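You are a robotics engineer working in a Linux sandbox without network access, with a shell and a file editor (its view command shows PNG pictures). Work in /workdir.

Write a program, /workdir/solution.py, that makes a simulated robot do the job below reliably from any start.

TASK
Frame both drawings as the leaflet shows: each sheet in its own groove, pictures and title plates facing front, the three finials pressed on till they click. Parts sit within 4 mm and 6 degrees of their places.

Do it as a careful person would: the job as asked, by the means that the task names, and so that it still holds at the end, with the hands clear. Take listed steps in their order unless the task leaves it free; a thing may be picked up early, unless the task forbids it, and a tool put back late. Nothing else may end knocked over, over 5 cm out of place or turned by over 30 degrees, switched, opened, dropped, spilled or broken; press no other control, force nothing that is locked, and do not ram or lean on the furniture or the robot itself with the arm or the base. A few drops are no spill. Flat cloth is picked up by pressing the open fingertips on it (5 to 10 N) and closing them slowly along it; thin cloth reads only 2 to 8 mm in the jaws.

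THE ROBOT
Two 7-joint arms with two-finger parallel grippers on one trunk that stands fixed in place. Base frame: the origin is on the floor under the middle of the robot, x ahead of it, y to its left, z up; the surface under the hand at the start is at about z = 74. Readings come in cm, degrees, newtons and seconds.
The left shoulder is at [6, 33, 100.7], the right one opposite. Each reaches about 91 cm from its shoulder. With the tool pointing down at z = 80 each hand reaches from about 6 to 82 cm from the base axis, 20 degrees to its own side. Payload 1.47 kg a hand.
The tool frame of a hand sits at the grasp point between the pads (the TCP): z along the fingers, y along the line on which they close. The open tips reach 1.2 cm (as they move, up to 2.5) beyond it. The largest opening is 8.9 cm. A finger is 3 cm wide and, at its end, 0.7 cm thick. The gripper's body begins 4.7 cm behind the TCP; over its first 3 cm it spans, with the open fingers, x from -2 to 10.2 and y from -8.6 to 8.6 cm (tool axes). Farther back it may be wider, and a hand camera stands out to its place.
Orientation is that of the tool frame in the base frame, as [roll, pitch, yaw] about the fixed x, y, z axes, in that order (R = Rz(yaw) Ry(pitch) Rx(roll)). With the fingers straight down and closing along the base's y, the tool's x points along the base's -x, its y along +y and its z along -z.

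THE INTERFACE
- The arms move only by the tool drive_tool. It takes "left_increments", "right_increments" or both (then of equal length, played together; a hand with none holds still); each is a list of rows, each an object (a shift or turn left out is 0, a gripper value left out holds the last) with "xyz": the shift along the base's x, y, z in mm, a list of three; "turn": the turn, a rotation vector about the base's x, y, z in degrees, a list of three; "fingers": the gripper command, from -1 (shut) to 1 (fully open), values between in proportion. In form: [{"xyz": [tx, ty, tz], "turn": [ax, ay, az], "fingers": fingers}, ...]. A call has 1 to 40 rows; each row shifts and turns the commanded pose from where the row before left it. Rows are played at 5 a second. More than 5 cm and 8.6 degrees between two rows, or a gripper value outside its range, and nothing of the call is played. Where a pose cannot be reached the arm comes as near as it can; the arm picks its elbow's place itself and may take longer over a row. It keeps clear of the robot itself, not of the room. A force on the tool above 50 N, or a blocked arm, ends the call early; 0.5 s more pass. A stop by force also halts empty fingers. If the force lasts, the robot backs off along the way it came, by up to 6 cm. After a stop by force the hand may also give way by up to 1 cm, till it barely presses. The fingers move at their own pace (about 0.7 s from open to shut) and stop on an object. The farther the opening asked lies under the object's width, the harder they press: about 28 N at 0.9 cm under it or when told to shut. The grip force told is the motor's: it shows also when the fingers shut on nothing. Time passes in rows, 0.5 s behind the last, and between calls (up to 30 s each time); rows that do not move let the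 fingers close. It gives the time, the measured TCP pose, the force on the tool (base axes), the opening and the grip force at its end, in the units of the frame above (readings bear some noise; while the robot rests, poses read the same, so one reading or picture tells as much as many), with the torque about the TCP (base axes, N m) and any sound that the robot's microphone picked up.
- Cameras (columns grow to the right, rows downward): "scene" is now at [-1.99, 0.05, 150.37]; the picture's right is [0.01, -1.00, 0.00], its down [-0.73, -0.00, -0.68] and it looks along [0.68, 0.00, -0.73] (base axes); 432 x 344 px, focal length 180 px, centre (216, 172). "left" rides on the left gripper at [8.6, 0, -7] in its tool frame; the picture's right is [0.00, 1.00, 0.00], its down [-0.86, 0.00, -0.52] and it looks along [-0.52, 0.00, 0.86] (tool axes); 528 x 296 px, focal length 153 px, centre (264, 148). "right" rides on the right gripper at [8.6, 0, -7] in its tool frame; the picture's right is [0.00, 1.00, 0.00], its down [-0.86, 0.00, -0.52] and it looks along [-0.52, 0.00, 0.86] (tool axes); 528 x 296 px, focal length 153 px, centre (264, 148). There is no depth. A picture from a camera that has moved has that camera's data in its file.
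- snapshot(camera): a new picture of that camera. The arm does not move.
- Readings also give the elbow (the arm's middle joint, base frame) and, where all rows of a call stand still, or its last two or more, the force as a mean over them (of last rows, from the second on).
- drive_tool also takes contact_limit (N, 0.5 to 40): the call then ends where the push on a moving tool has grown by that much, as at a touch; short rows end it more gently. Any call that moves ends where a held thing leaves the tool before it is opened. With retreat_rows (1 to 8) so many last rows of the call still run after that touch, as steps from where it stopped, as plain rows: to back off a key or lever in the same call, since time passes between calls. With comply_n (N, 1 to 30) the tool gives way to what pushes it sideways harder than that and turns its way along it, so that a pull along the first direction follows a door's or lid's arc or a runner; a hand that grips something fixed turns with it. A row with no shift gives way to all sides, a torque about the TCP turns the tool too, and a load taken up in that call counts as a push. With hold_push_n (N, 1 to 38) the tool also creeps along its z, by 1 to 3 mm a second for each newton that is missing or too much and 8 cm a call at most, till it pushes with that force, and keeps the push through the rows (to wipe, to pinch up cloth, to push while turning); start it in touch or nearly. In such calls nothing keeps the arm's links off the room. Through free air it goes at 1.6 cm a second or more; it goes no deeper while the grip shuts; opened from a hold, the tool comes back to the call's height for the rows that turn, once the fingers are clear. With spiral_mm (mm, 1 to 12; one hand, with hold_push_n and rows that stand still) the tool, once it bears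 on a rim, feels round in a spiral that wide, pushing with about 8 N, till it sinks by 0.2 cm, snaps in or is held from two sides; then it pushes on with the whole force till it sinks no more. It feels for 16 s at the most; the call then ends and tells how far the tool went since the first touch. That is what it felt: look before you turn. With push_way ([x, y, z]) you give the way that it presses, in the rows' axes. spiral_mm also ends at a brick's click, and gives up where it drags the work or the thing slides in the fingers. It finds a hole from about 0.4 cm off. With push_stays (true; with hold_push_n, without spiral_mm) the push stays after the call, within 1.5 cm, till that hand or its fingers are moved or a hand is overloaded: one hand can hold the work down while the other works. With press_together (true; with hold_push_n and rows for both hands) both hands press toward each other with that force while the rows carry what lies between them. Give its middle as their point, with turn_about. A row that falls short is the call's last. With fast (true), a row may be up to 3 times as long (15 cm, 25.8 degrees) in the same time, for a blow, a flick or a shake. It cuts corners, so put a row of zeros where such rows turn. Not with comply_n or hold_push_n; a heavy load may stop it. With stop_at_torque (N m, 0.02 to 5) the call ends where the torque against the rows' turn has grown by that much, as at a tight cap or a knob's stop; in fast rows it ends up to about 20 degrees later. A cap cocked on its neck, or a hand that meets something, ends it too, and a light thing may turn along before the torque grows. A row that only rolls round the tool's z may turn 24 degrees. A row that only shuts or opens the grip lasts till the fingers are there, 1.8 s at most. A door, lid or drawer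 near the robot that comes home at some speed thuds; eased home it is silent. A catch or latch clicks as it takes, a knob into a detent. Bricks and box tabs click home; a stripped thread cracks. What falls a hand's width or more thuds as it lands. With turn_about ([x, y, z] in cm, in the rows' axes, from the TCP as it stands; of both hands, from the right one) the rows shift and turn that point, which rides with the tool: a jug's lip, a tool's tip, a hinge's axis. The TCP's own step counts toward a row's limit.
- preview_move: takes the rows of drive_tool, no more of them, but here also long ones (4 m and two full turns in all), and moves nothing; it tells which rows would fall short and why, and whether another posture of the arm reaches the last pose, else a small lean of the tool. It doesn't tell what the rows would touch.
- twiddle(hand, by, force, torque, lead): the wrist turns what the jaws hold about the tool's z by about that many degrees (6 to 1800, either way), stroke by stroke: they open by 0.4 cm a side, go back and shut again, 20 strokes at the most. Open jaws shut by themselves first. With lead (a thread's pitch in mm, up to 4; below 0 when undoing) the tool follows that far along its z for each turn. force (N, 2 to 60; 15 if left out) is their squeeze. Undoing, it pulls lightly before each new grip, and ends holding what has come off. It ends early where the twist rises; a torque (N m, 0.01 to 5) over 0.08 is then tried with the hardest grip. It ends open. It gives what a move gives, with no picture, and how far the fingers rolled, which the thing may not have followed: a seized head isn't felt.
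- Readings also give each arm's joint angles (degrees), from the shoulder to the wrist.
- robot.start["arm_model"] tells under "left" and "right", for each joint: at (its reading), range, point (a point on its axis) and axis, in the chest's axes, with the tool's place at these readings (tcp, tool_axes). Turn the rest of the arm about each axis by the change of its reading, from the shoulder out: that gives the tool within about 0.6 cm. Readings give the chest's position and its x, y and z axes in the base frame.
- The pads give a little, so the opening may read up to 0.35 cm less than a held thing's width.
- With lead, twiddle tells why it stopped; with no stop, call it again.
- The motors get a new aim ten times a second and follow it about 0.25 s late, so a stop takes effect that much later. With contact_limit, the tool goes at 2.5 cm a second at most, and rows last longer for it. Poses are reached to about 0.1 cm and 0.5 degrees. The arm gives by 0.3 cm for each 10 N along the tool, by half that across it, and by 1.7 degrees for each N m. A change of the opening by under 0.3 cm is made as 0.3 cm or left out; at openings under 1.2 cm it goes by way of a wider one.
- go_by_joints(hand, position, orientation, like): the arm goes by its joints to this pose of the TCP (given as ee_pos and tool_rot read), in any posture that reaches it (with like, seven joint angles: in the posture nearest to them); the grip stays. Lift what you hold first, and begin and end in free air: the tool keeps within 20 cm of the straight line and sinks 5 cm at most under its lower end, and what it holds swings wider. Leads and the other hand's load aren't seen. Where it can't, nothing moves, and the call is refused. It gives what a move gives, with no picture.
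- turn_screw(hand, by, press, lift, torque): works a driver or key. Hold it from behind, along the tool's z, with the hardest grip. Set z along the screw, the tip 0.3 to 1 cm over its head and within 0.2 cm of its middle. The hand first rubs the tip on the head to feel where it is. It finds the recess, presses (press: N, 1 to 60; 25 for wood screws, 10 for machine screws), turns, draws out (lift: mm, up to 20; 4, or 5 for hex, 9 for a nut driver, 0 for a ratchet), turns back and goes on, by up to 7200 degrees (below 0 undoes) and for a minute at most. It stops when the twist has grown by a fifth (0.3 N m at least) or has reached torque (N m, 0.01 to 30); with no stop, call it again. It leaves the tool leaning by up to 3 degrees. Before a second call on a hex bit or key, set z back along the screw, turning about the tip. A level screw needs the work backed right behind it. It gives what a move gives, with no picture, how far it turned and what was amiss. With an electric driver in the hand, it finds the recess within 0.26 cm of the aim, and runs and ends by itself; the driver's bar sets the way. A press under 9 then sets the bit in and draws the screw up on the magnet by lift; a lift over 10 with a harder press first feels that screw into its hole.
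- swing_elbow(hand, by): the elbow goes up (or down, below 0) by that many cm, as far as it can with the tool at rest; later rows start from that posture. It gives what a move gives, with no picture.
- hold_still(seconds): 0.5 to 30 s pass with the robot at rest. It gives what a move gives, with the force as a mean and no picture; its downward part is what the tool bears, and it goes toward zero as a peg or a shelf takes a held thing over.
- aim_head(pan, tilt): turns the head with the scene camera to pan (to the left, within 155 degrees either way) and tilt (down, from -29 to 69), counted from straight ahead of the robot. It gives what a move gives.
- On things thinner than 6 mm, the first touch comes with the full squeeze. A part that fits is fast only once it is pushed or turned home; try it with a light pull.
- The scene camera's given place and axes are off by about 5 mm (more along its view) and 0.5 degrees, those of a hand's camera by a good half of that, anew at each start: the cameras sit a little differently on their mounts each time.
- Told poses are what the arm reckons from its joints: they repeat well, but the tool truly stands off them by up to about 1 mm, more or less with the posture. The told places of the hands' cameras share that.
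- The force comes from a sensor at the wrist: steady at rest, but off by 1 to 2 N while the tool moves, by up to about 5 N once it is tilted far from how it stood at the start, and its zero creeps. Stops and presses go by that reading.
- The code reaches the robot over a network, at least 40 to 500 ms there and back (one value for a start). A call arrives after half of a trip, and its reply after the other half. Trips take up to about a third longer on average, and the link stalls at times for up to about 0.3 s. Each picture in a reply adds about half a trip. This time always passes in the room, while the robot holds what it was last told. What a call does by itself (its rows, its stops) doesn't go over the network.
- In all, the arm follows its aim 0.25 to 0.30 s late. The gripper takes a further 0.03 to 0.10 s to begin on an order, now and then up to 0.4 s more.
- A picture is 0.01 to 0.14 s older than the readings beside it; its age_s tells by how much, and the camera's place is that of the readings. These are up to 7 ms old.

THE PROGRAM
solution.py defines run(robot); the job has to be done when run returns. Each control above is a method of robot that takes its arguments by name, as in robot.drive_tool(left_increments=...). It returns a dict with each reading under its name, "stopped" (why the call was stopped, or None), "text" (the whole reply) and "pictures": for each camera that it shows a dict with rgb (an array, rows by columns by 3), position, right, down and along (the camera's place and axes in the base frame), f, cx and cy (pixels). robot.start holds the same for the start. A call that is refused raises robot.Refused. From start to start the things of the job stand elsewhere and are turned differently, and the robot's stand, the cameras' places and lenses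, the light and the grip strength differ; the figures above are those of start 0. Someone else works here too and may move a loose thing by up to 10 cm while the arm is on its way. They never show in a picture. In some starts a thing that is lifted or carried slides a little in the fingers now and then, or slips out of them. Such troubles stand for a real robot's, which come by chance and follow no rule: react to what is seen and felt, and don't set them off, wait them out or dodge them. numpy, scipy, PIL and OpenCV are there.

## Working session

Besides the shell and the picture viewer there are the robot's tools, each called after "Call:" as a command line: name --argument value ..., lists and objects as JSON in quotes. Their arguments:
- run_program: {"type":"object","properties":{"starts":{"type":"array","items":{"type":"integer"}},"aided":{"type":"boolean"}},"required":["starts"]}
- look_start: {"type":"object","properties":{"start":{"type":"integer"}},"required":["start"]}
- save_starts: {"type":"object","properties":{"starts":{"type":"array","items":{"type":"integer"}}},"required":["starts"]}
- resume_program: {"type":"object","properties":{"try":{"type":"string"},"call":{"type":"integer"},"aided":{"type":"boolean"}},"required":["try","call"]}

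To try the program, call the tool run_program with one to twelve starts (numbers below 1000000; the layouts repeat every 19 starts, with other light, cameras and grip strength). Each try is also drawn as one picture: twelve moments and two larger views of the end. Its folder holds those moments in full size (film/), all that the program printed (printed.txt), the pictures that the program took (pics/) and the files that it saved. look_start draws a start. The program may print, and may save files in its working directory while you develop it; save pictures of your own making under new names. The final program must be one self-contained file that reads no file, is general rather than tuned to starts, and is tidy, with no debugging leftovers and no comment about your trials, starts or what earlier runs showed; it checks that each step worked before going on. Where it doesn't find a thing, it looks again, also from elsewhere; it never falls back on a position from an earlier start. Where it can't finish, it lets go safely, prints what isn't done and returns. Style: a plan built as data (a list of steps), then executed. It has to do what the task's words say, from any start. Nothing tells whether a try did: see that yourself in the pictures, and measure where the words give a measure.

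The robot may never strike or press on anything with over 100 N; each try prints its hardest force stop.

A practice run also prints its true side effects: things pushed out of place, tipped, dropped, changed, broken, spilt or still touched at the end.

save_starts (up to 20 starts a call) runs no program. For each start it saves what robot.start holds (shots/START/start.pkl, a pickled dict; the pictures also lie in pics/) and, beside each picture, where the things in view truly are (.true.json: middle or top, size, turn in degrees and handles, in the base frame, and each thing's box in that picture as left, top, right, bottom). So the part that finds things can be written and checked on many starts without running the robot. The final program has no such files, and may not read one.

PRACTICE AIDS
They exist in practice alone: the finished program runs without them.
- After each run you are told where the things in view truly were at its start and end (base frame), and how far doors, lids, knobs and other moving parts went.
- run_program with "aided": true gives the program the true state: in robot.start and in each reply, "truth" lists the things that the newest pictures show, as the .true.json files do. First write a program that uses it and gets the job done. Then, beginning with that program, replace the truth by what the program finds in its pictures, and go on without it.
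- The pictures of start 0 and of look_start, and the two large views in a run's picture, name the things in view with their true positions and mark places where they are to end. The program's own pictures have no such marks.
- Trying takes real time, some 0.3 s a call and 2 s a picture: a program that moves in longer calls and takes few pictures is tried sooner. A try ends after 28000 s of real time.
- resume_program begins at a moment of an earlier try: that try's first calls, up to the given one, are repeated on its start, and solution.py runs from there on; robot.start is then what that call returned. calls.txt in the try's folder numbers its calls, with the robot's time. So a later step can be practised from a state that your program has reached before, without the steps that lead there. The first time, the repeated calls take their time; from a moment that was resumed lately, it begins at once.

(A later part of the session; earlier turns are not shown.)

```bash
cd /workdir; cat src/f_parts.py src/g_shop.py src/h_motion.py
```

```text
# ---------------------------------------------------------------------------- the parts of the frame

Hold = namedtuple("Hold", "tool width opening cost")

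# alike: turns of the shape that change nothing
# rests: the ways in which it can stand or lie; stops: the ways in which it may be put down to be taken anew
# mouth: its height over its seat as it first enters; inside: the height under which it is safely in
# play: how far it may be off in x and y as it enters
# doubt: how far it may seem to be off in the fingers: along and about the pads' level line, their normal and their steepest line
Kind = namedtuple("Kind", "name shape alike rests stops holds mouth inside play doubt", defaults=[(0.07, 0.02, 0.15, 0.1, 0.4, 0.15)])


def holds(points, closings, angles, bites, straight=-Z):
    """All ways to take a shape, as tool poses in its frame, each with what speaks against it.

    A point is (place, cost), a closing (axis, width, opening, cost) and a bite (how far the tips
    go past the point, how far the point lies off the middle of the pads, cost).
    """
    result = []
    for (point, a), (axis, width, opening, b), angle, (past, off, c), side in itertools.product(
            points, closings, angles, bites, (1, -1)):
        way = apply(spin(axis, angle), straight)
        tool = frame(point, way, np.cross(side * axis, way)) @ shift(-off, 0, past - tip_reach(width))
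        result.append(Hold(tool, width, opening, a + b + c))
    return sorted(result, key=lambda hold: hold.cost)


def both_ways(*values):
    return sorted({sign * value for value in values for sign in (1, -1)})


def all_round(*rests):
    return [spin(Z, yaw) @ rest for rest in rests for yaw in range(0, 360, 45)]


HALF_TURN = spin(Z, 180)
CORNER_BITES = [(0.75, off, 4) for off in both_ways(0.75)] + [(0.55, off, 7) for off in both_ways(0.95)]
POST_HOLDS = holds([(z * Z, cost) for z, cost in ((11.2, 0), (9.5, 4), (6.8, 8), (4.0, 12), (1.5, 16), (0.6, 20))],
                   [(Y, 3.0, 5.2, 0), (X, 2.2, 4.4, 6), (Y, 3.0, 3.9, 8), (X, 2.2, 3.1, 14)],
                   both_ways(0, 30, 45, 60, 90, 120), [(2.0, 0, 0), (0.8, 0, 3), (0.1, 0, 9)] + CORNER_BITES)
POST_RESTS = [SAME, spin(X, 90), spin(Y, 90)]
FLAT_RESTS = [spin(X, 90), SAME, spin(Y, 90)]
SHEET_CLOSINGS = [(Y, SHEET_THICKNESS, 2.2, 0), (Y, SHEET_THICKNESS, 1.4, 8), (Y, SHEET_THICKNESS, 4.4, 10)]
SHEET_BITES = [(2.5, 0, 0), (0.9, 0, 12)]
SHEET_HOLDS = holds([(SHEET_HEIGHT * Z, 0)], SHEET_CLOSINGS, both_ways(0, 15), [(3.0, 0, 0), (0.9, 0, 14), (0.5, 0, 28)])
SHEET_HOLDS += holds([(0 * Z, 10)], SHEET_CLOSINGS, (150, 180, 210), SHEET_BITES)
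for flank in (1, -1):
    SHEET_HOLDS += (holds([((5.2 * flank, 0, 13.5), 20)], SHEET_CLOSINGS, flank * np.array([0, 40, 90]), [(3.2, 0, 0), (2.0, 0, 6)])
                    + holds([((5.4 * flank, 0, 6.75), 10)], SHEET_CLOSINGS, flank * np.array([60, 90, 120]), SHEET_BITES)
                    + holds([((5.2 * flank, 0, 0), 20)], SHEET_CLOSINGS, flank * np.array([90, 140, 180]), [(2.5, 0, 0)]))
SHEET_HOLDS.sort(key=lambda hold: hold.cost)
SHEET_STOPS = all_round(*[spin(X, -55) @ spin(Y, angle) for angle in (0, 90, 180, 270)])
PLATE_ENDS = [(X, 5.6, 7.0, 0), (X, 5.6, 6.4, 8)]
PLATE_HOLDS = (holds([(0.9 * Z, 0)], PLATE_ENDS, both_ways(0, 16, 22, 30, 40),
                     [(past, off, cost) for past, cost in ((0.55, 0), (0.4, 3)) for off in both_ways(0, 0.5)])
               + holds([(1.3 * Z, 20)], PLATE_ENDS, both_ways(30, 38, 45, 55), [(0, off, 0) for off in both_ways(1.5)])
               + holds([(-0.5 * Z, 20)], PLATE_ENDS, both_ways(125, 135, 142, 150), [(0, off, 0) for off in both_ways(1.5)])
               + holds([(0.4 * Z, 10)], PLATE_ENDS, both_ways(60, 90, 120, 135, 150), [(0, off, 0) for off in both_ways(0, 1.2, 1.5)])
               + holds([((x, 0, 0.4), 30) for x in both_ways(0, 2)], [(Z, 2.8, 4.2, 0)], range(0, 360, 45),
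                       [(0, off, 0) for off in both_ways(0, 1.5)], X))
PLATE_HOLDS.sort(key=lambda hold: hold.cost)
FINIAL_HOLDS = holds([(2.14 * Z, 0)], [(Y, 1.9, 3.7, 0), (Y, 1.9, 2.8, 8)], both_ways(0, 30, 45, 60, 90),
                     [(1.7, 0, 0), (0.7, 0, 3)] + CORNER_BITES)
RAIL_HOLDS = holds([((x, 0, 0.6), abs(x) * 3) for x in both_ways(0, 4)], [(Y, 3.2, 5.2, 0), (Y, 3.2, 4.2, 8)],
                   both_ways(0, 20), [(1.15, 0, 0), (0.35, 0, 12)])


def post_kind(name, alike):
    return Kind(name, POST, alike, POST_RESTS, all_round(spin(Y, 90), spin(Y, -90), spin(X, 90)), POST_HOLDS, 1.5, 0.95, (0.15, 0.15))


def sheet_kind(name, shape, alike):
    return Kind(name, shape, alike, FLAT_RESTS, SHEET_STOPS, SHEET_HOLDS, POST_HEIGHT, 9.0, (0.2, 0.14))


def plate_kind(colour):
    return Kind("plate", title_plate(colour), [SAME], FLAT_RESTS, all_round(spin(X, -90), SAME), PLATE_HOLDS, 1.0, 0.65,
                (0.13, 0.11), (0.03, 0.1, 0.15, 0.1, 0.4, 0.8))


END_POST, MIDDLE_POST = post_kind("end post", [SAME]), post_kind("middle post", [SAME, HALF_TURN])
BACKING, PANE = sheet_kind("backing", sheet("board"), [SAME]), sheet_kind("pane", sheet("glass"), [SAME])
POT, LEAF = sheet_kind("drawing", sheet("cream"), [SAME]), sheet_kind("drawing", sheet("blue"), [SAME])
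MOUNT = sheet_kind("mount", window_mount(), [SAME])
TOP_RAIL = Kind("rail", RAIL, [SAME, HALF_TURN], [SAME, spin(X, 90)], all_round(SAME)[:4], RAIL_HOLDS,
                PIN_HEIGHT, 1.3, (0.12, 0.12))
KNOB = Kind("finial", FINIAL, [spin(Z, a) for a in range(0, 360, 15)], [SAME, spin(Y, 85)],
            [SAME] + all_round(spin(Y, 85)), FINIAL_HOLDS, PIN_HEIGHT - RAIL_THICKNESS, 0.55, (0.12, 0.12))
SIGNS = {"left": 1, "right": -1}


class Part(Body):
    """A part with its home in the rack of one side and its seat on the plinth."""

    def __init__(self, name, kind, side, home, seat):
        super().__init__(name, kind.shape)
        self.kind, self.side, self.home, self.seat = kind, side, home, seat
        self.last_seen = self.gripped = self.doubt = self.carry = self.picture = None
        self.folds, self.slide = np.empty((0, 3)), 0.0
        self.strayed = self.put_off = False

    @property
    def held(self):
        return isinstance(self.carrier, Hand)

    @property
    def faced(self):
        """Whether it can be seen which is its front."""
        return self.picture is not None or self.kind.name == "plate"

    def take_up(self, carry, place, aside=0.12, turned=1.0):
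        """Notes that it is gripped. If it was loose, it may sit in the fingers so far aside and turned."""
        self.strayed, self.folds, self.slide = self.carrier is None, self.folds[:0], 0.0
        self.doubt = np.maximum(self.kind.doubt, self.strayed * np.array([aside, 0, 0, 0, turned, 0]))
        self.carrier, self.carry, self.place, self.gripped = carry.hand, carry, place, place

    def lose(self):
        self.last_seen, self.place, self.carrier = self.pose, None, None


def ways_up(part, at):
    """The poses that a sheet may be taken to have; a plain one has no top."""
    return [at] if part.kind.name == "drawing" else [at, at @ shift(z=SHEET_HEIGHT) @ spin(Y, 180)]


def parts():
    """The kit, by name. In the racks all parts face the robot; the plinth's -x end is its left end."""
    kit = []

    def add(name, kind, side, home, seat, turn=0):
        home = shift(home[0], SIGNS[side] * home[1], home[2]) @ spin(Z, turn - 90)
        kit.append(Part(name, kind, side, home, pose(seat) @ spin(Z, turn)))

    top = POST_HEIGHT + RAIL_THICKNESS
    for side, sign in SIGNS.items():
        add(f"{side} post", END_POST, side, (2, -4, 0), (-sign * POST_PITCH, POST_LINE, 0), 90 - 90 * sign)
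        add(f"{side} finial", KNOB, side, (-5, -4, 0), (-sign * POST_PITCH, POST_LINE, top))
        add(f"{side} title plate", plate_kind("gold" if sign > 0 else "silver"), side, (-10.5, -4, 0.2),
            (-sign * POST_PITCH / 2, PLATE_LINE, 0))
        for groove, kind in enumerate((BACKING, POT if sign > 0 else LEAF, MOUNT, PANE)):
            add(f"{side} {kind.name}", kind, side, (SHEET_SLOTS[kind.name], 6, -1.4),
                (-sign * POST_PITCH / 2, POST_LINE + (1.5 - groove) * GROOVE_PITCH, 0))
    add("middle post", MIDDLE_POST, "left", (2, -9.8, 0), (0, POST_LINE, 0))
    add("middle finial", KNOB, "left", (-5, -9.8, 0), (0, POST_LINE, top))
    kit.append(Part("top rail", TOP_RAIL, "right", shift(0, 9.9, 0.8), shift(0, POST_LINE, POST_HEIGHT)))
    return {part.name: part for part in kit}


# ---------------------------------------------------------------------------- the workplace

RACK_TOP, PLINTH_TOP = TABLE + 1.8, TABLE + 2.4
FURNITURE = [Placed(Shape(("table", box(200, 200, -10, 0))), shift(TABLE_FRONT + 100, 0, TABLE)),
             Placed(Shape(("wall", box(20, 200, 0, 100))), shift(TABLE_BACK + 18, 0, TABLE))]


class Stand(Body):
    """A rack or the plinth, with the height of its top."""

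    def __init__(self, name, shape, level):
        super().__init__(name, shape)
        self.level, self.complaints = level, 0


class Shop:
    """The robot and all that is known of the things around it."""

    def __init__(self, robot):
        self.link = Link(robot)
        self.hands = {side: Hand(self.link, side) for side in SIGNS}
        self.cameras = {name: Camera(name) for name in ("scene", *SIGNS)}
        self.plinth, self.leaflet = Stand("plinth", PLINTH, PLINTH_TOP), Body("leaflet", LEAFLET)
        self.racks = {side: Stand(f"{side} rack", rack(sign), RACK_TOP) for side, sign in SIGNS.items()}
        self.parts, self.cloth = parts(), []

    @property
    def stands(self):
        return [*self.racks.values(), self.plinth]

    @property
    def midline(self):
        """The y of the line between the racks, which is the middle of the workplace."""
        return np.mean([body.pose[1, 3] for body in self.racks.values() if body.known] or 0)

    def things(self, *but):
        return [body.placed for body in (*self.stands, self.leaflet, *self.parts.values()) if body.known and body not in but]

    def carried_by(self, body):
        return [part for part in self.parts.values() if part.carrier is body]

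    def other_hand(self, hand):
        return next(other for other in self.hands.values() if other is not hand)

    def obstacles(self, hand, *but):
        """What a hand has to keep clear of. The other hand is parked while it moves."""
        other = self.other_hand(hand)
        return Obstacles(self.things(*but) + FURNITURE + [Placed(gripper(FULL_OPENING), other.park)] + limbs(other.chain, other.rest))

    def hands_for(self, place):
        """Both hands, the one on the side of the place first."""
        return sorted(self.hands.values(), key=lambda hand: hand.sign * (self.midline - place[1]))

    def look(self, name):
        picture = self.link.robot.snapshot(camera=name)["pictures"][name]
        screens = [Placed(gripper(round(hand.opening, 1)), hand.pose) for hand in self.hands.values()]
        screens += [arm for hand in self.hands.values() if hand.side != name for arm in limbs(hand.chain, hand.joints)]
        view = View(self.cameras[name], picture, screens)
        if view.camera.white is None:
            view.balance()
        return view

    def ground(self, spots):
        """The spots, each at the height of the table or of the rack or plinth that stands there."""
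        spots = np.array(spots, float)
        spots[:, 2] = TABLE
        for body in self.stands:
            if body.known:
                spots[body.shape.distance(apply(inverse(body.pose), spots + Z)) < 0, 2] = body.pose[2, 3]
        return spots

    def spots(self, pitch, about=None, within=None):
        """A grid over the table, or over the part of it near a place."""
        spots = corners(np.arange(TABLE_FRONT, TABLE_BACK, pitch), np.arange(-TABLE_SIDE, TABLE_SIDE, pitch), [TABLE])
        if about is not None:
            spots = spots[np.linalg.norm(spots[:, :2] - about[:2], axis=1) < within]
        return self.ground(spots)


# ---------------------------------------------------------------------------- getting about

CEILING, ROOM, SLIDE = 116.0, 1.8, 2.4
HAND_CAMERA = pose((8.6, 0, -7)) @ spin(Y, -31) @ spin(Z, 90)


def crossings(start, goal):
    """Lists of poses that lead to the goal: turning the short way, and with a whole turn more either way."""
    yield [goal]
    for whole in sorted((-360, 360), key=lambda turn: turn * between(start, goal)[1][2]):
        shares = np.linspace(0, 1, 7)[1:]
        yield [pose(at[:3, 3], (spin(Z, whole * share) @ at)[:3, :3]) for share in shares for at in [blend(start, goal, share)]]


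def routes(shop, hand, goal, opening):
    """Paths that rise, cross clear of everything and come down to the goal, each with the joints at its end."""
    load = shop.carried_by(hand)
    obstacles = shop.obstacles(hand, *load)
    fingers = gripper(round(max(opening, hand.opening), 1))

    def clear(tool):
        return obstacles.gap(fingers, tool) > ROOM and all(
            obstacles.gap(part.shape, moved(tool @ part.place, -sag * Z)) > 0.5 * ROOM for part in load for sag in (0, SLIDE))

    start, reach = hand.aim, hand.chain.within_reach
    for leap, which in itertools.product((40, 90), range(3)):
        for height in np.arange(min(start[2, 3], goal[2, 3]), CEILING, 2.0):
            top, end = (at_height(at, max(at[2, 3], height)) for at in (start, goal))
            across = [reach(at) for at in [top] + stations(top, *list(crossings(top, end))[which])]
            if all(map(clear, across[::-1])):
                path = [reach(at) for at in stations(start, top)] + across[1:]
                path += [reach(at) for at in stations(end, goal)[:-1]] + [goal]
                joints = hand.chain.follow(path, hand.joints, leap)
                if joints is not None:
                    yield path, joints
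                    break


def best_route(shop, hand, goal, opening=None, onward=()):
    """The first route that ends in a posture from which the way leads on through other poses, or None."""
    for path, joints in routes(shop, hand, goal, opening or 0.0):
        if hand.chain.follow(map(hand.chain.within_reach, stations(goal, *onward)), joints) is not None and hand.gets_along(path):
            return path
    return None


def travel(shop, hand, goal, opening=None, onward=()):
    """Goes to a pose in free air, by way of the park where the arm's posture does not lead there."""
    park(shop, shop.other_hand(hand))
    path = best_route(shop, hand, goal, opening, onward)
    if path is None:
        park(shop, hand)
        path = best_route(shop, hand, goal, opening, onward) or best_route(shop, hand, goal, opening)
    if path is None:
        raise Trouble(f"the {hand.side} hand finds no way to {np.round(goal[:3, 3])}")
    if hand.move(*path, opening=opening, rest=1):
        raise Trouble(f"the {hand.side} hand was stopped on its way")
    way, turn = apart(hand.pose, goal)
    if way > 0.6 or turn > 2.5:
        hand.aim = hand.pose
        raise Trouble(f"the {hand.side} hand fell short of {np.round(goal[:3, 3])}")


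def way_out(tool):
    """The steepest direction in the plane of the pads."""
    return unit(Z - tool[2, 1] * tool[:3, 1])


def above(shop, hand, tool, opening, way=Z):
    """The lowest pose over a tool pose at which the gripper has room all round."""
    obstacles = shop.obstacles(hand, *shop.carried_by(hand))
    rise = next((z for z in np.arange(3.0, 20.0) if obstacles.gap(gripper(opening), moved(tool, z * way)) > ROOM + 0.2), 20.0)
    return hand.chain.within_reach(moved(tool, rise * way))


def park(shop, hand):
    """Takes a hand out of the way and sets its posture right again."""
    if apart(hand.aim, hand.park)[0] > 1:
        top = at_height(hand.aim, hand.park[2, 3])
        plain = [*map(hand.chain.within_reach, stations(hand.aim, top)), pose(hand.park[:3, 3], top[:3, :3])]
        if hand.move(*(best_route(shop, hand, hand.park) or plain)) or hand.pose[2, 3] < hand.park[2, 3] - 9:
            raise Trouble(f"the {hand.side} hand does not get out of the way")
    if np.abs(hand.joints - hand.rest).max() > 20 or apart(hand.pose, hand.aim)[0] > 1:
        hand.swing_home()


def postures(hand, tool, obstacles):
    """The joint angles in which an arm comes to a pose from its park, turning one way round or the other."""
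    for way in itertools.islice(crossings(hand.park, moved(tool, 10 * Z)), 2):
        path = [*map(hand.chain.within_reach, stations(hand.park, *way, pace=12, sweep=24)), tool]
        joints = hand.chain.follow(path, hand.rest, leap=70)
        if joints is not None and (lean(tool) < 25 or min(obstacles.gap(*arm) for arm in limbs(hand.chain, joints)[1:]) > 0):
            yield joints


def discomfort(hand, tool, obstacles):
    """What speaks against the posture that a pose needs; infinite where the arm does not get there."""
    efforts = []
    for joints in postures(hand, tool, obstacles):
        efforts.append(strain(joints))
        if abs(joints[6]) < 150:
            break
    return min(efforts, default=np.inf)


def viewpoint(shop, hand, part, used, distance):
    """A tool pose from which the hand's camera sees a part well, and otherwise than from the used ones."""
    obstacles, others = shop.obstacles(hand), shop.things(part)
    points, choices = apply(part.pose, part.shape.filling), []
    for side, tilt, farther in itertools.product(range(0, 360, 30), (25, 0, -15), (0, 4, 9, 15)):
        tool = pointing_down((0, 0, 0), side, tilt)
        eye = tool @ HAND_CAMERA
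        tool = moved(tool, part.middle - eye[:3, 3] - (distance + farther) * eye[:3, 2])
        if obstacles.gap(gripper(FULL_OPENING), tool) > ROOM + 0.2:
            eye = tool @ HAND_CAMERA
            again = max([eye[:3, 2] @ (at @ HAND_CAMERA)[:3, 2] for at in used], default=0.0)
            cost = 40 * screened(eye[:3, 3], points, others).mean() + 0.8 * farther + 50 * max(again - 0.6, 0)
            cost += 12 * part.faced * max(0.55 - eye[:3, 2] @ part.pose[:3, 1], 0)
            choices.append((cost + 0.02 * apart(hand.aim, tool)[1], tool))
    best = (np.inf, None)
    for cost, tool in sorted(choices, key=lambda choice: choice[0]):
        if cost > best[0]:
            break
        best = min(best, (cost + discomfort(hand, tool, obstacles), tool), key=lambda choice: choice[0])
    return best[1]


Grasp = namedtuple("Grasp", "cost tool")
Carry = namedtuple("Carry", "cost hand hold take leave stopover lift", defaults=[None] * 6)
RISES = (0.0, 1.5, 3.0, 5.0, 8.0, 12.0)
MOST_LEAN = 62


class Stance:
    """A part at one pose, and how well a hand can hold it there.

    It may be let go `slack` above that pose, and has to be held just so from `mouth` above it.
    """

    def __init__(self, shop, hand, part, at, slack=0.0, mouth=0.0):
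        self.hand, self.part, self.at, self.mouth, self.grasps = hand, part, at, mouth, {}
        self.obstacles, self.itself = shop.obstacles(hand, part), Obstacles([Placed(part.shape, at)])
        self.floors = np.linspace(0, slack, 12 if slack else 1)

    def tools(self, hold):
        return [tool for turn in self.part.kind.alike for tool in [self.at @ turn @ hold.tool] if lean(tool) < MOST_LEAN]

    def gap(self, hold, tool):
        return min(self.obstacles.gap(gripper(opening), tool) for opening in (hold.opening, hold.width))

    def objections(self, hold, tool):
        """The cost of leaning, of turning the hand, of a grip that has failed and of cloth between the fingers."""
        pinched = np.abs(apply(inverse(tool), self.part.folds) - 0.7 * Z) < (1.7, hold.opening / 2 + 0.4, 2.1)
        return (0.25 * lean(tool) + 0.03 * apart(tool, self.hand.aim)[1] + self.part.failures(self.hand, tool)
                + 8 * np.sqrt(pinched.all(axis=1).sum()))

    def grasp(self, hold):
        """The best turn of a hold, with its cost."""
        key = (hold.tool.tobytes(), hold.opening)
        if key in self.grasps:
            return self.grasps[key]
        best = Grasp(np.inf, None)
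        for cost, tool in sorted(((self.objections(hold, tool), tool) for tool in self.tools(hold)), key=lambda pair: pair[0]):
            floor = next((z for z in self.floors if self.gap(hold, moved(tool, z * Z)) > 0.12), None) if cost < best.cost else None
            way = way_out(tool)
            if floor is None or min(self.itself.gap(gripper(hold.opening), moved(tool, z * way)) for z in RISES) < 0.05:
                continue
            gap = min(self.gap(hold, moved(tool, floor * Z + z * way)) for z in RISES[1:])
            if gap > 0.12:
                cost += 20 * max(0.6 - gap, 0) + 15 * floor / (self.floors[-1] + 0.5)
                cost += max(discomfort(self.hand, moved(tool, z * Z), self.obstacles) for z in {floor, max(floor, self.mouth)})
                best = min(best, Grasp(cost, tool), key=lambda grasp: grasp.cost)
        return self.grasps.setdefault(key, best)


def plan_carry(start, target, limit=np.inf):
    """The best way, cheaper than the limit, to carry a part from one stance to another; or None."""
    best = None
    for hold in start.part.kind.holds:
        if hold.cost < limit and target.tools(hold) and hold.cost + start.grasp(hold).cost < limit:
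            cost = hold.cost + start.grasp(hold).cost + target.grasp(hold).cost
            if cost < limit:
                best, limit = Carry(cost, start.hand, hold, start.grasp(hold).tool, target.grasp(hold).tool), cost
    return best
```

```bash
cd /workdir; cat src/i_find.py
```

```text
# ---------------------------------------------------------------------------- finding parts

Sighting = namedtuple("Sighting", "pose merit")


def home_of(shop, part):
    return shop.racks[part.side].pose @ part.home


def seat_of(shop, part):
    return shop.plinth.pose @ part.seat


def about_middle(shape, turn):
    return pose(shape.middle) @ turn @ pose(-shape.middle)


def underside(shape, at):
    return apply(at, shape.corners)[:, 2].min()


def settled(shop, part, at):
    """The pose, put right where the part nearly rests in one of its usual ways; else None."""
    up = at[2, :3]
    downs = [sign * rest[2, :3] for rest in part.kind.rests for sign in ((1,) if rest is SAME else (1, -1))]
    if part.kind is KNOB:
        downs = [Z, np.r_[np.sin(np.radians(85)) * unit(up[:2] + 1e-9), np.cos(np.radians(85))]]
    nearest = max(downs, key=lambda way: way @ up)
    change = about_middle(part.shape, pose(axes=Rotation.align_vectors([up], [nearest])[0].as_matrix()))
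    if np.linalg.norm(apply(change, part.shape.corners) - part.shape.corners, axis=1).max() > 0.8:
        return None
    at = at @ change
    ground = shop.ground(apply(at, part.shape.filling))[:, 2].max()
    gap = underside(part.shape, at) - ground
    return moved(at, -gap * Z) if abs(gap) < 0.7 else None


def sight(shop, part, views, evidence, start):
    """Fits a loose part to the views. Its merit, up to 1, tells how well edges and colour agree; glass needs less of both."""
    others, lever = shop.things(part), np.degrees(0.3 / part.shape.radius)
    power = 0.28 if part.kind is PANE else 0.5

    def fitted(at, spread, bonus):
        fit = fit_edges([(part.shape, SAME)], at, spread, views, others, pose(apply(at, part.shape.middle)))
        support, length = (np.array([fit.support, fit.length]) - evidence.borrowed(fit)).clip(0)
        edges = support / (length + 1e-3) * support / (support + 2) * (apply(fit.pose, part.shape.middle)[0] < TABLE_BACK - 2)
        sunk = max(TABLE - 0.15 - underside(part.shape, fit.pose), 0)
        return Sighting(fit.pose, bonus - 0.3 * sunk + (edges * evidence.overlap(Placed(part.shape, fit.pose))) ** power)

    free = fitted(start, [0.3] * 3 + [2 * lever] * 3, 0.0)
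    rests = [settled(shop, part, at) for at in (free.pose, start)]
    resting = [fitted(at, [0.2, 0.2, 0.04, 0.2, 0.2, lever], 0.05) for at in rests if at is not None]
    return max([free] + resting, key=lambda seen: seen.merit)


def best_way_round(shop, part, views, evidence, at):
    """The best sighting near a pose, also with the part turned end for end and rolled over."""
    turns = [SAME] if at[2, 2] > 0.9 else [SAME, spin(at[2, :3] * (1, 1, 0), 180)]
    if part.shape.flat:
        turns = [SAME, spin(Y, 90)]
    rolls = [SAME, spin(Z, 90)] if part.shape is POST else [SAME]
    starts = [at @ about_middle(part.shape, turn @ roll) for turn in turns for roll in rolls]
    return max((sight(shop, part, views, evidence, start) for start in starts), key=lambda seen: seen.merit)


def beneath(part, at):
    """Whether a lost part was last seen right over this pose, so that it may have dropped into it."""
    return part.last_seen is not None and np.linalg.norm(between(at, part.last_seen)[0][:2]) < 3 and apart(at, part.last_seen)[1] < 25


def hunt(shop, part, views, about=None, within=None):
    """The likeliest place of a loose part in the views, on the whole table or near a spot."""
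    evidence, shape = Evidence(views, part.shape.colours[0], shop.things(part)), part.shape
    spots = shop.spots(min(1.0, shape.radius / 4), about, within)
    starts = [at for rest in part.kind.rests for at in evidence.sweep(shape, [rest], spots, 2)]
    tumble = np.r_[[shape.radius / 10] * 3, 8, 8, 8]
    tumbled = evidence.sweep(shape, part.kind.rests, spots + 0.4 * shape.radius * Z, 1) + starts[::2]
    if shape.radius > 3:
        scattered = [evidence.improve(shape, at, 1.5 * tumble) for at in evidence.scatter(shape, spots, 16)]
        tumbled += evidence.choose(shape, np.array(scattered), 4)
    starts += [evidence.improve(shape, evidence.improve(shape, start, tumble), tumble / 2) for start in tumbled]
    starts += [at for at in (home_of(shop, part), seat_of(shop, part)) if beneath(part, at)]
    best = max((sight(shop, part, views, evidence, start) for start in starts), key=lambda seen: seen.merit)
    return max(best, best_way_round(shop, part, views, evidence, best.pose), key=lambda seen: seen.merit)


def presence(shop, part, views, at):
    """How well the views show the part at a pose: above 0.45 if it is there."""
    others = shop.things(part)
    fit = fit_edges([(part.shape, SAME)], at, [0.08, 0.08, 0.05, 1.2, 0.3, 0.5], views, others)
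    if COLOURS[part.shape.colours[0]].faint:
        return fit.share + 0.15
    return fit.share + 0.2 * Evidence(views, part.shape.colours[0], others).on(part.shape.filling, fit.pose[None])[0]


def pieces_of(shop, body):
    return [(body.shape, SAME)] + [(part.shape, part.place) for part in shop.carried_by(body) if part.kind is not PANE]


def refit(shop, body, views, start, spread, about=None, focus=np.inf):
    """Fits a rack or the plinth, with all that stands in it."""
    return fit_edges(pieces_of(shop, body), start, spread, views, shop.things(body, *shop.carried_by(body)), about, focus)


def find_stand(shop, body, views, spots, yaws):
    """Looks for a rack or the plinth on these spots of the table; tells whether it is there."""
    evidence = Evidence(views, body.shape.colours[0], shop.things(body, *shop.carried_by(body)))
    top, starts = body.level, []
    for found in evidence.sweep(body.shape, [SAME], spots, 3, yaws):
        if body is shop.plinth:
            found = evidence.improve(body.shape, levelled(found, top), np.array([1, 1, 0, 0, 0, 4]))
            starts += [found, found @ HALF_TURN]
        else:
            starts += [levelled(found, top) @ shift(x, y) for x in (-2, 0, 2) for y in (-2, 0, 2)]
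    fits = [refit(shop, body, views, start, [1, 1, 0.1, 0.1, 0.1, 3]) for start in starts]
    fit = max(fits, key=lambda fit: fit.support * fit.share)
    if body.known:
        kept = refit(shop, body, views, body.pose, [0.2, 0.2, 0.1, 0.1, 0.1, 0.5])
        if kept.support * kept.share > 0.85 * fit.support * fit.share:
            return True
    if fit.share > 0.55:
        body.put(levelled(fit.pose, top))
        body.complaints = 0
    return fit.share > 0.55


def find_stands(shop):
    """Finds racks and plinth with the scene camera, turning the head where one does not show."""
    missing = shop.stands
    for aim in (None, (0, 55), (20, 50), (-20, 50)):
        if aim is not None:
            shop.link.call("aim_head", pan=aim[0], tilt=aim[1])
        views, spots = [shop.look("scene")], shop.spots(1.0)
        spots[:, 2] = TABLE
        for body in list(missing):
            sign = next((SIGNS[side] for side, one in shop.racks.items() if one is body), 0)
            if find_stand(shop, body, views, spots[sign * spots[:, 1] >= 10 * abs(sign)], (0,) if sign else range(0, 180, 12)):
                missing.remove(body)
        if not missing:
            return views[0]
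    raise Trouble(f"the {missing[0].name} is not to be seen")


def anchor(shop, body, view, spot):
    """Puts a rack or the plinth where a close view has it, most exactly near a spot. Raises if it has been moved."""
    start = levelled(body.pose, body.level)
    about = pose(spot, start[:3, :3])
    fit = refit(shop, body, [view], start, [0.2, 0.2, 0.015, 0.04, 0.04, 0.6], about)
    if fit.length < 25:
        return fit
    if fit.share < 0.56:
        wide = refit(shop, body, [view], start, [0.8, 0.8, 0.015, 0.04, 0.04, 3.0], about)
        fit = wide if wide.share > fit.share + 0.08 else fit
    if fit.share < 0.52 - 0.08 * body.complaints:
        body.complaints += 1
        raise Trouble(f"the {body.name} is not where it was")
    body.put(refit(shop, body, [view], fit.pose, [0.15, 0.15, 0.05, 0.15, 0.15, 0.3], about, focus=8).pose)
    return fit


def stripes(view, others, at):
    """How strongly the +x face of a post at this pose shows grooves; None where the view does not tell."""
    across = np.arange(-2, 2, 0.1) * GROOVE_PITCH
    points = apply(at, corners([1.1], across, np.arange(1.5, 12.6, 1.0))).reshape(len(across), -1, 3)
    pixels, depth = view.project(points)
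    seen = view.shows(pixels, depth).all(axis=0) & ~view.hidden(points[::13].reshape(-1, 3), others).reshape(4, -1).any(axis=0)
    seen &= unit(view.pose[:3, 3] - points[20, 5]) @ at[:3, 0] > 0.3
    seen &= np.linalg.norm(pixels[-1] - pixels[0], axis=1) > 11
    if seen.sum() < 3:
        return None
    lightness = view.sample(view.tints[0], pixels[:, seen])
    lightness -= np.polynomial.polynomial.polyvander(across, 1) @ np.polynomial.polynomial.polyfit(across, lightness, 1)
    return float(np.abs((lightness * np.exp(2j * np.pi * across / GROOVE_PITCH)[:, None]).mean()))


def grooves_turned(shop, part, views):
    """Whether an end post has its grooves on the other side than thought; None where the views do not tell."""
    faces = [[stripes(view, shop.things(part), part.pose @ turn) for view in views] for turn in (SAME, HALF_TURN)]
    front, back = (max((value for value in face if value is not None), default=None) for face in faces)
    if front is not None and back is not None:
        return back > front
    if front is not None or back is not None:
        return front < 0.025 if back is None else back > 0.025
    return None


def ink(shop, part, views, at):
    """How much darker than its paper the front of a drawing at this pose is, on a grid; NaN where no view shows it."""
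    points = apply(at, corners(np.linspace(-4.2, 4.2, 15), [-SHEET_THICKNESS / 2], np.linspace(2, 12, 18)))
    total, count = np.zeros(len(points)), np.zeros(len(points))
    for view in views:
        pixels, depth = view.project(points)
        seen = view.shows(pixels, depth) & ~view.hidden(points, shop.things(part))
        if unit(points.mean(axis=0) - view.pose[:3, 3]) @ at[:3, 1] > 0.35 and seen.mean() > 0.5:
            lightness = view.sample(cv2.GaussianBlur(view.tints[0], (0, 0), 0.3 * view.focal / depth.mean()), pixels)
            total, count = total + seen * (np.median(lightness[seen]) - lightness), count + seen
    return total / np.where(count > 0, count, np.nan)


def lettering(shop, part, views, at):
    """For each view of the front of a plate at this pose, how much more it ripples where its title is than below that."""
    rows = np.r_[np.linspace(0.65, 1.25, 4), np.linspace(-0.45, 0.15, 4)]
    points = apply(at, corners(np.linspace(-2.3, 2.3, 38), [-0.15], rows))
    for view in views:
        pixels, depth = view.project(points)
        seen = view.shows(pixels, depth) & ~view.hidden(points, shop.things(part))
        if unit(points.mean(axis=0) - view.pose[:3, 3]) @ at[:3, 1] > 0.4 and view.focal > 3.5 * depth.mean() and seen.mean() > 0.8:
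            lightness = view.sample(view.tints[0], pixels).reshape(-1, len(rows))
            ripple = np.median(np.abs(lightness - cv2.GaussianBlur(lightness, (1, 19), 3)), axis=0)
            yield ripple[:4].mean() - ripple[4:].mean()


def resemblance(shop, part, views, at):
    """From -0.5 to 0.5, how well the views show the part's picture or title at this pose; 0 if they do not tell."""
    if part.picture is None:
        told = [*lettering(shop, part, views, at)]
        return np.clip(np.mean(told) / 0.02 - 0.17, -0.5, 0.5) if told else 0.0
    both = np.array([part.picture, ink(shop, part, views, at)])
    both = both[:, ~np.isnan(both).any(axis=0)]
    if both.shape[1] < 80:
        return 0.0
    (learnt, shared), (_, seen) = np.cov(both)
    return shared / np.sqrt(learnt * max(seen, 0.2 * learnt)) - 0.5


def right_way_round(shop, part, views, at, before):
    """Of the poses with the same outline, the one that is turned least from before, unless its face says otherwise.
    A plain sheet has its top at its higher end."""
    def merit(turned):
        told = resemblance(shop, part, views, turned) if part.faced else turned[2, 2]
        return told - 0.0005 * apart(turned, before)[1]

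    turns = [SAME] + [about_middle(part.shape, spin(axis, 180)) for axis in (X, Y, Z) if part.shape.flat]
    return max((at @ turn for turn in turns), key=merit)


def lodge(shop, part):
    """Where a loose part stands just as in its home or its seat, it is taken to be there.
    A plate may lean too far in its slot, so it is not taken to be seated."""
    places = [(shop.racks[part.side], part.home)] + [(shop.plinth, part.seat)] * (part.kind.name != "plate")
    for (carrier, place), turn in itertools.product(places, part.kind.alike):
        there = carrier.pose @ place @ turn
        tilt = np.degrees(np.arccos(min(there[:3, 2] @ part.pose[:3, 2], 1)))
        if np.linalg.norm(apply(there, part.shape.middle) - part.middle) < 0.4 and tilt < 6 and apart(there, part.pose)[1] < 15:
            part.put(there, carrier)


def folds_near(shop, part, views):
    """Points beside a part that the cloth on the table may take up."""
    outline = apply(part.pose, part.shape.corners)
    low, high = outline.min(axis=0) - 3, outline.max(axis=0) + 3
    points = corners(np.arange(low[0], high[0], 0.6), np.arange(low[1], high[1], 0.6), TABLE + np.arange(0.2, 5, 0.6))
    points = points[part.shape.distance(apply(inverse(part.pose), points)) > 0]
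    return points[Evidence(views, "cloth", shop.things()).at(points) > 0.6]


def recheck_stands(shop, views, spot):
    """A rack or the plinth near a spot may have been nudged."""
    for body in shop.stands:
        if body.shape.distance(apply(inverse(body.pose), spot)) < 12:
            start = levelled(body.pose, body.level)
            fit = refit(shop, body, views, start, [0.4, 0.4, 0.015, 0.04, 0.04, 1.2])
            if fit.share > 0.55 and fit.length > 100:
                body.put(fit.pose)


def inspect(shop, part):
    """Looks at a loose part from several sides and notes how it lies; tells whether it was there."""
    hand, used = shop.hands_for(part.middle)[0], []
    views = overview(shop, hand, part.middle, (0, 45)) if part.kind.name == "plate" else []
    for count in range(1, 6):
        tool = viewpoint(shop, hand, part, used, 15 + 0.8 * part.shape.radius)
        if tool is None:
            break
        used.append(tool)
        try:
            travel(shop, hand, tool, FULL_OPENING)
        except Trouble:
            continue
        views.append(shop.look(hand.side))
        if count >= 2 and len(views) >= 2:
            recheck_stands(shop, views, part.middle)
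            evidence = Evidence(views, part.shape.colours[0], shop.things(part))
            seen = best_way_round(shop, part, views, evidence, part.pose)
            if seen.merit < 0.72:
                seen = max(seen, hunt(shop, part, views, part.middle, 13), key=lambda one: one.merit)
            if seen.merit > 0.5:
                part.put(right_way_round(shop, part, views, seen.pose, part.pose))
                turned_over = grooves_turned(shop, part, views) if part.kind is END_POST else False
                if turned_over:
                    part.put(part.pose @ HALF_TURN)
                unread = part.faced and part.pose[2, 1] < 0.7 and resemblance(shop, part, views, part.pose) == 0
                if turned_over is not None and seen.merit > 0.8 - 0.05 * count and not (unread and count < 5):
                    part.folds = folds_near(shop, part, views)
                    lodge(shop, part)
                    return True
    return False


def overview(shop, hand, spot, sides=(0, 45, 90)):
    """Views of the table around a spot, from above and from aslant."""
    views = []
    for side in sides:
        tilt = 25 * max(1 - abs(side) / 75, 0)
        back = heading(side * hand.sign) * (2.5 - side / 14) - 9.5 * X
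        goal = hand.chain.within_reach(pointing_down(np.r_[spot[:2], 100.0] + back, side * hand.sign, tilt))
        try:
            travel(shop, hand, above(shop, hand, moved(goal, -3 * Z), FULL_OPENING), FULL_OPENING)
            views.append(shop.look(hand.side))
        except Trouble:
            continue
    return views


def survey(shop):
    """Finds the racks, the plinth and the parts, and learns how the cameras sit on their mounts."""
    for hand in shop.hands.values():
        hand.swing_home()
    for part in shop.parts.values():
        part.place, part.carrier = part.home, shop.racks[part.side]
    scene, views = find_stands(shop), {}
    for side, hand in shop.hands.items():
        views[side] = [shop.look(side)] + overview(shop, hand, shop.racks[side].pose[:3, 3], (90, 45, 0, -60))
        park(shop, hand)
        if len(views[side]) < 4:
            raise Trouble(f"the {side} rack could not be looked over")
        learn_mount(shop, views[side][1:], [shop.racks[side], shop.plinth])
    learn_mount(shop, [scene], shop.stands, trusted=True)
    shop.leaflet.put(shift(max(body.middle[0] for body in shop.racks.values()) + 15.7, shop.midline, TABLE) @ spin(Y, 30) @ spin(Z, -90))
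    spots = shop.spots(2.0) + Z
    blue = Evidence([scene] + views["left"] + views["right"], "cloth", shop.things()).at(spots) > 0.6
    shop.cloth = [Placed(TUFT, pose(spot)) for spot in spots[blue]]
    gone = [part for part in shop.parts.values() if presence(shop, part, views[part.side][1:], part.pose) < 0.45]
    for part in shop.parts.values():
        if part in gone:
            part.lose()
        elif part.kind.name == "drawing":
            part.picture = ink(shop, part, [scene], part.pose)
    for part in gone:
        seen = hunt(shop, part, views[part.side], part.last_seen[:3, 3], 14 + 2.5 * part.shape.radius)
        if seen.merit > 0.45:
            part.put(seen.pose)


def learn_mount(shop, views, bodies, trusted=False):
    """Calibrates the camera of these views on racks and plinth, whose places improve too unless they are trusted."""
    rough = [1.0, 1.0, 0.3, 0.3, 0.3, 1.5]
    for spread in (rough, [0.25, 0.25, 0.2, 0.3, 0.3, 0.5], [0.1, 0.1, 0.1, 0.15, 0.15, 0.15]):
        sightings = []
        for body in bodies:
            others = shop.things(body)
            pieces = pieces_of(shop, body) if spread is rough else [(body.shape, SAME)]
            fits = [fit_edges(pieces, body.pose, spread, [view], others) for view in views]
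            matches = [match for fit in fits if fit.share > 0.45 for match in fit.matches]
            sightings.append((body.pose, ARM_DOUBT if trusted else ON_TABLE, matches))
        for body, at in zip(bodies, calibrate(views[0].camera, sightings)):
            if not trusted:
                body.put(at)
```

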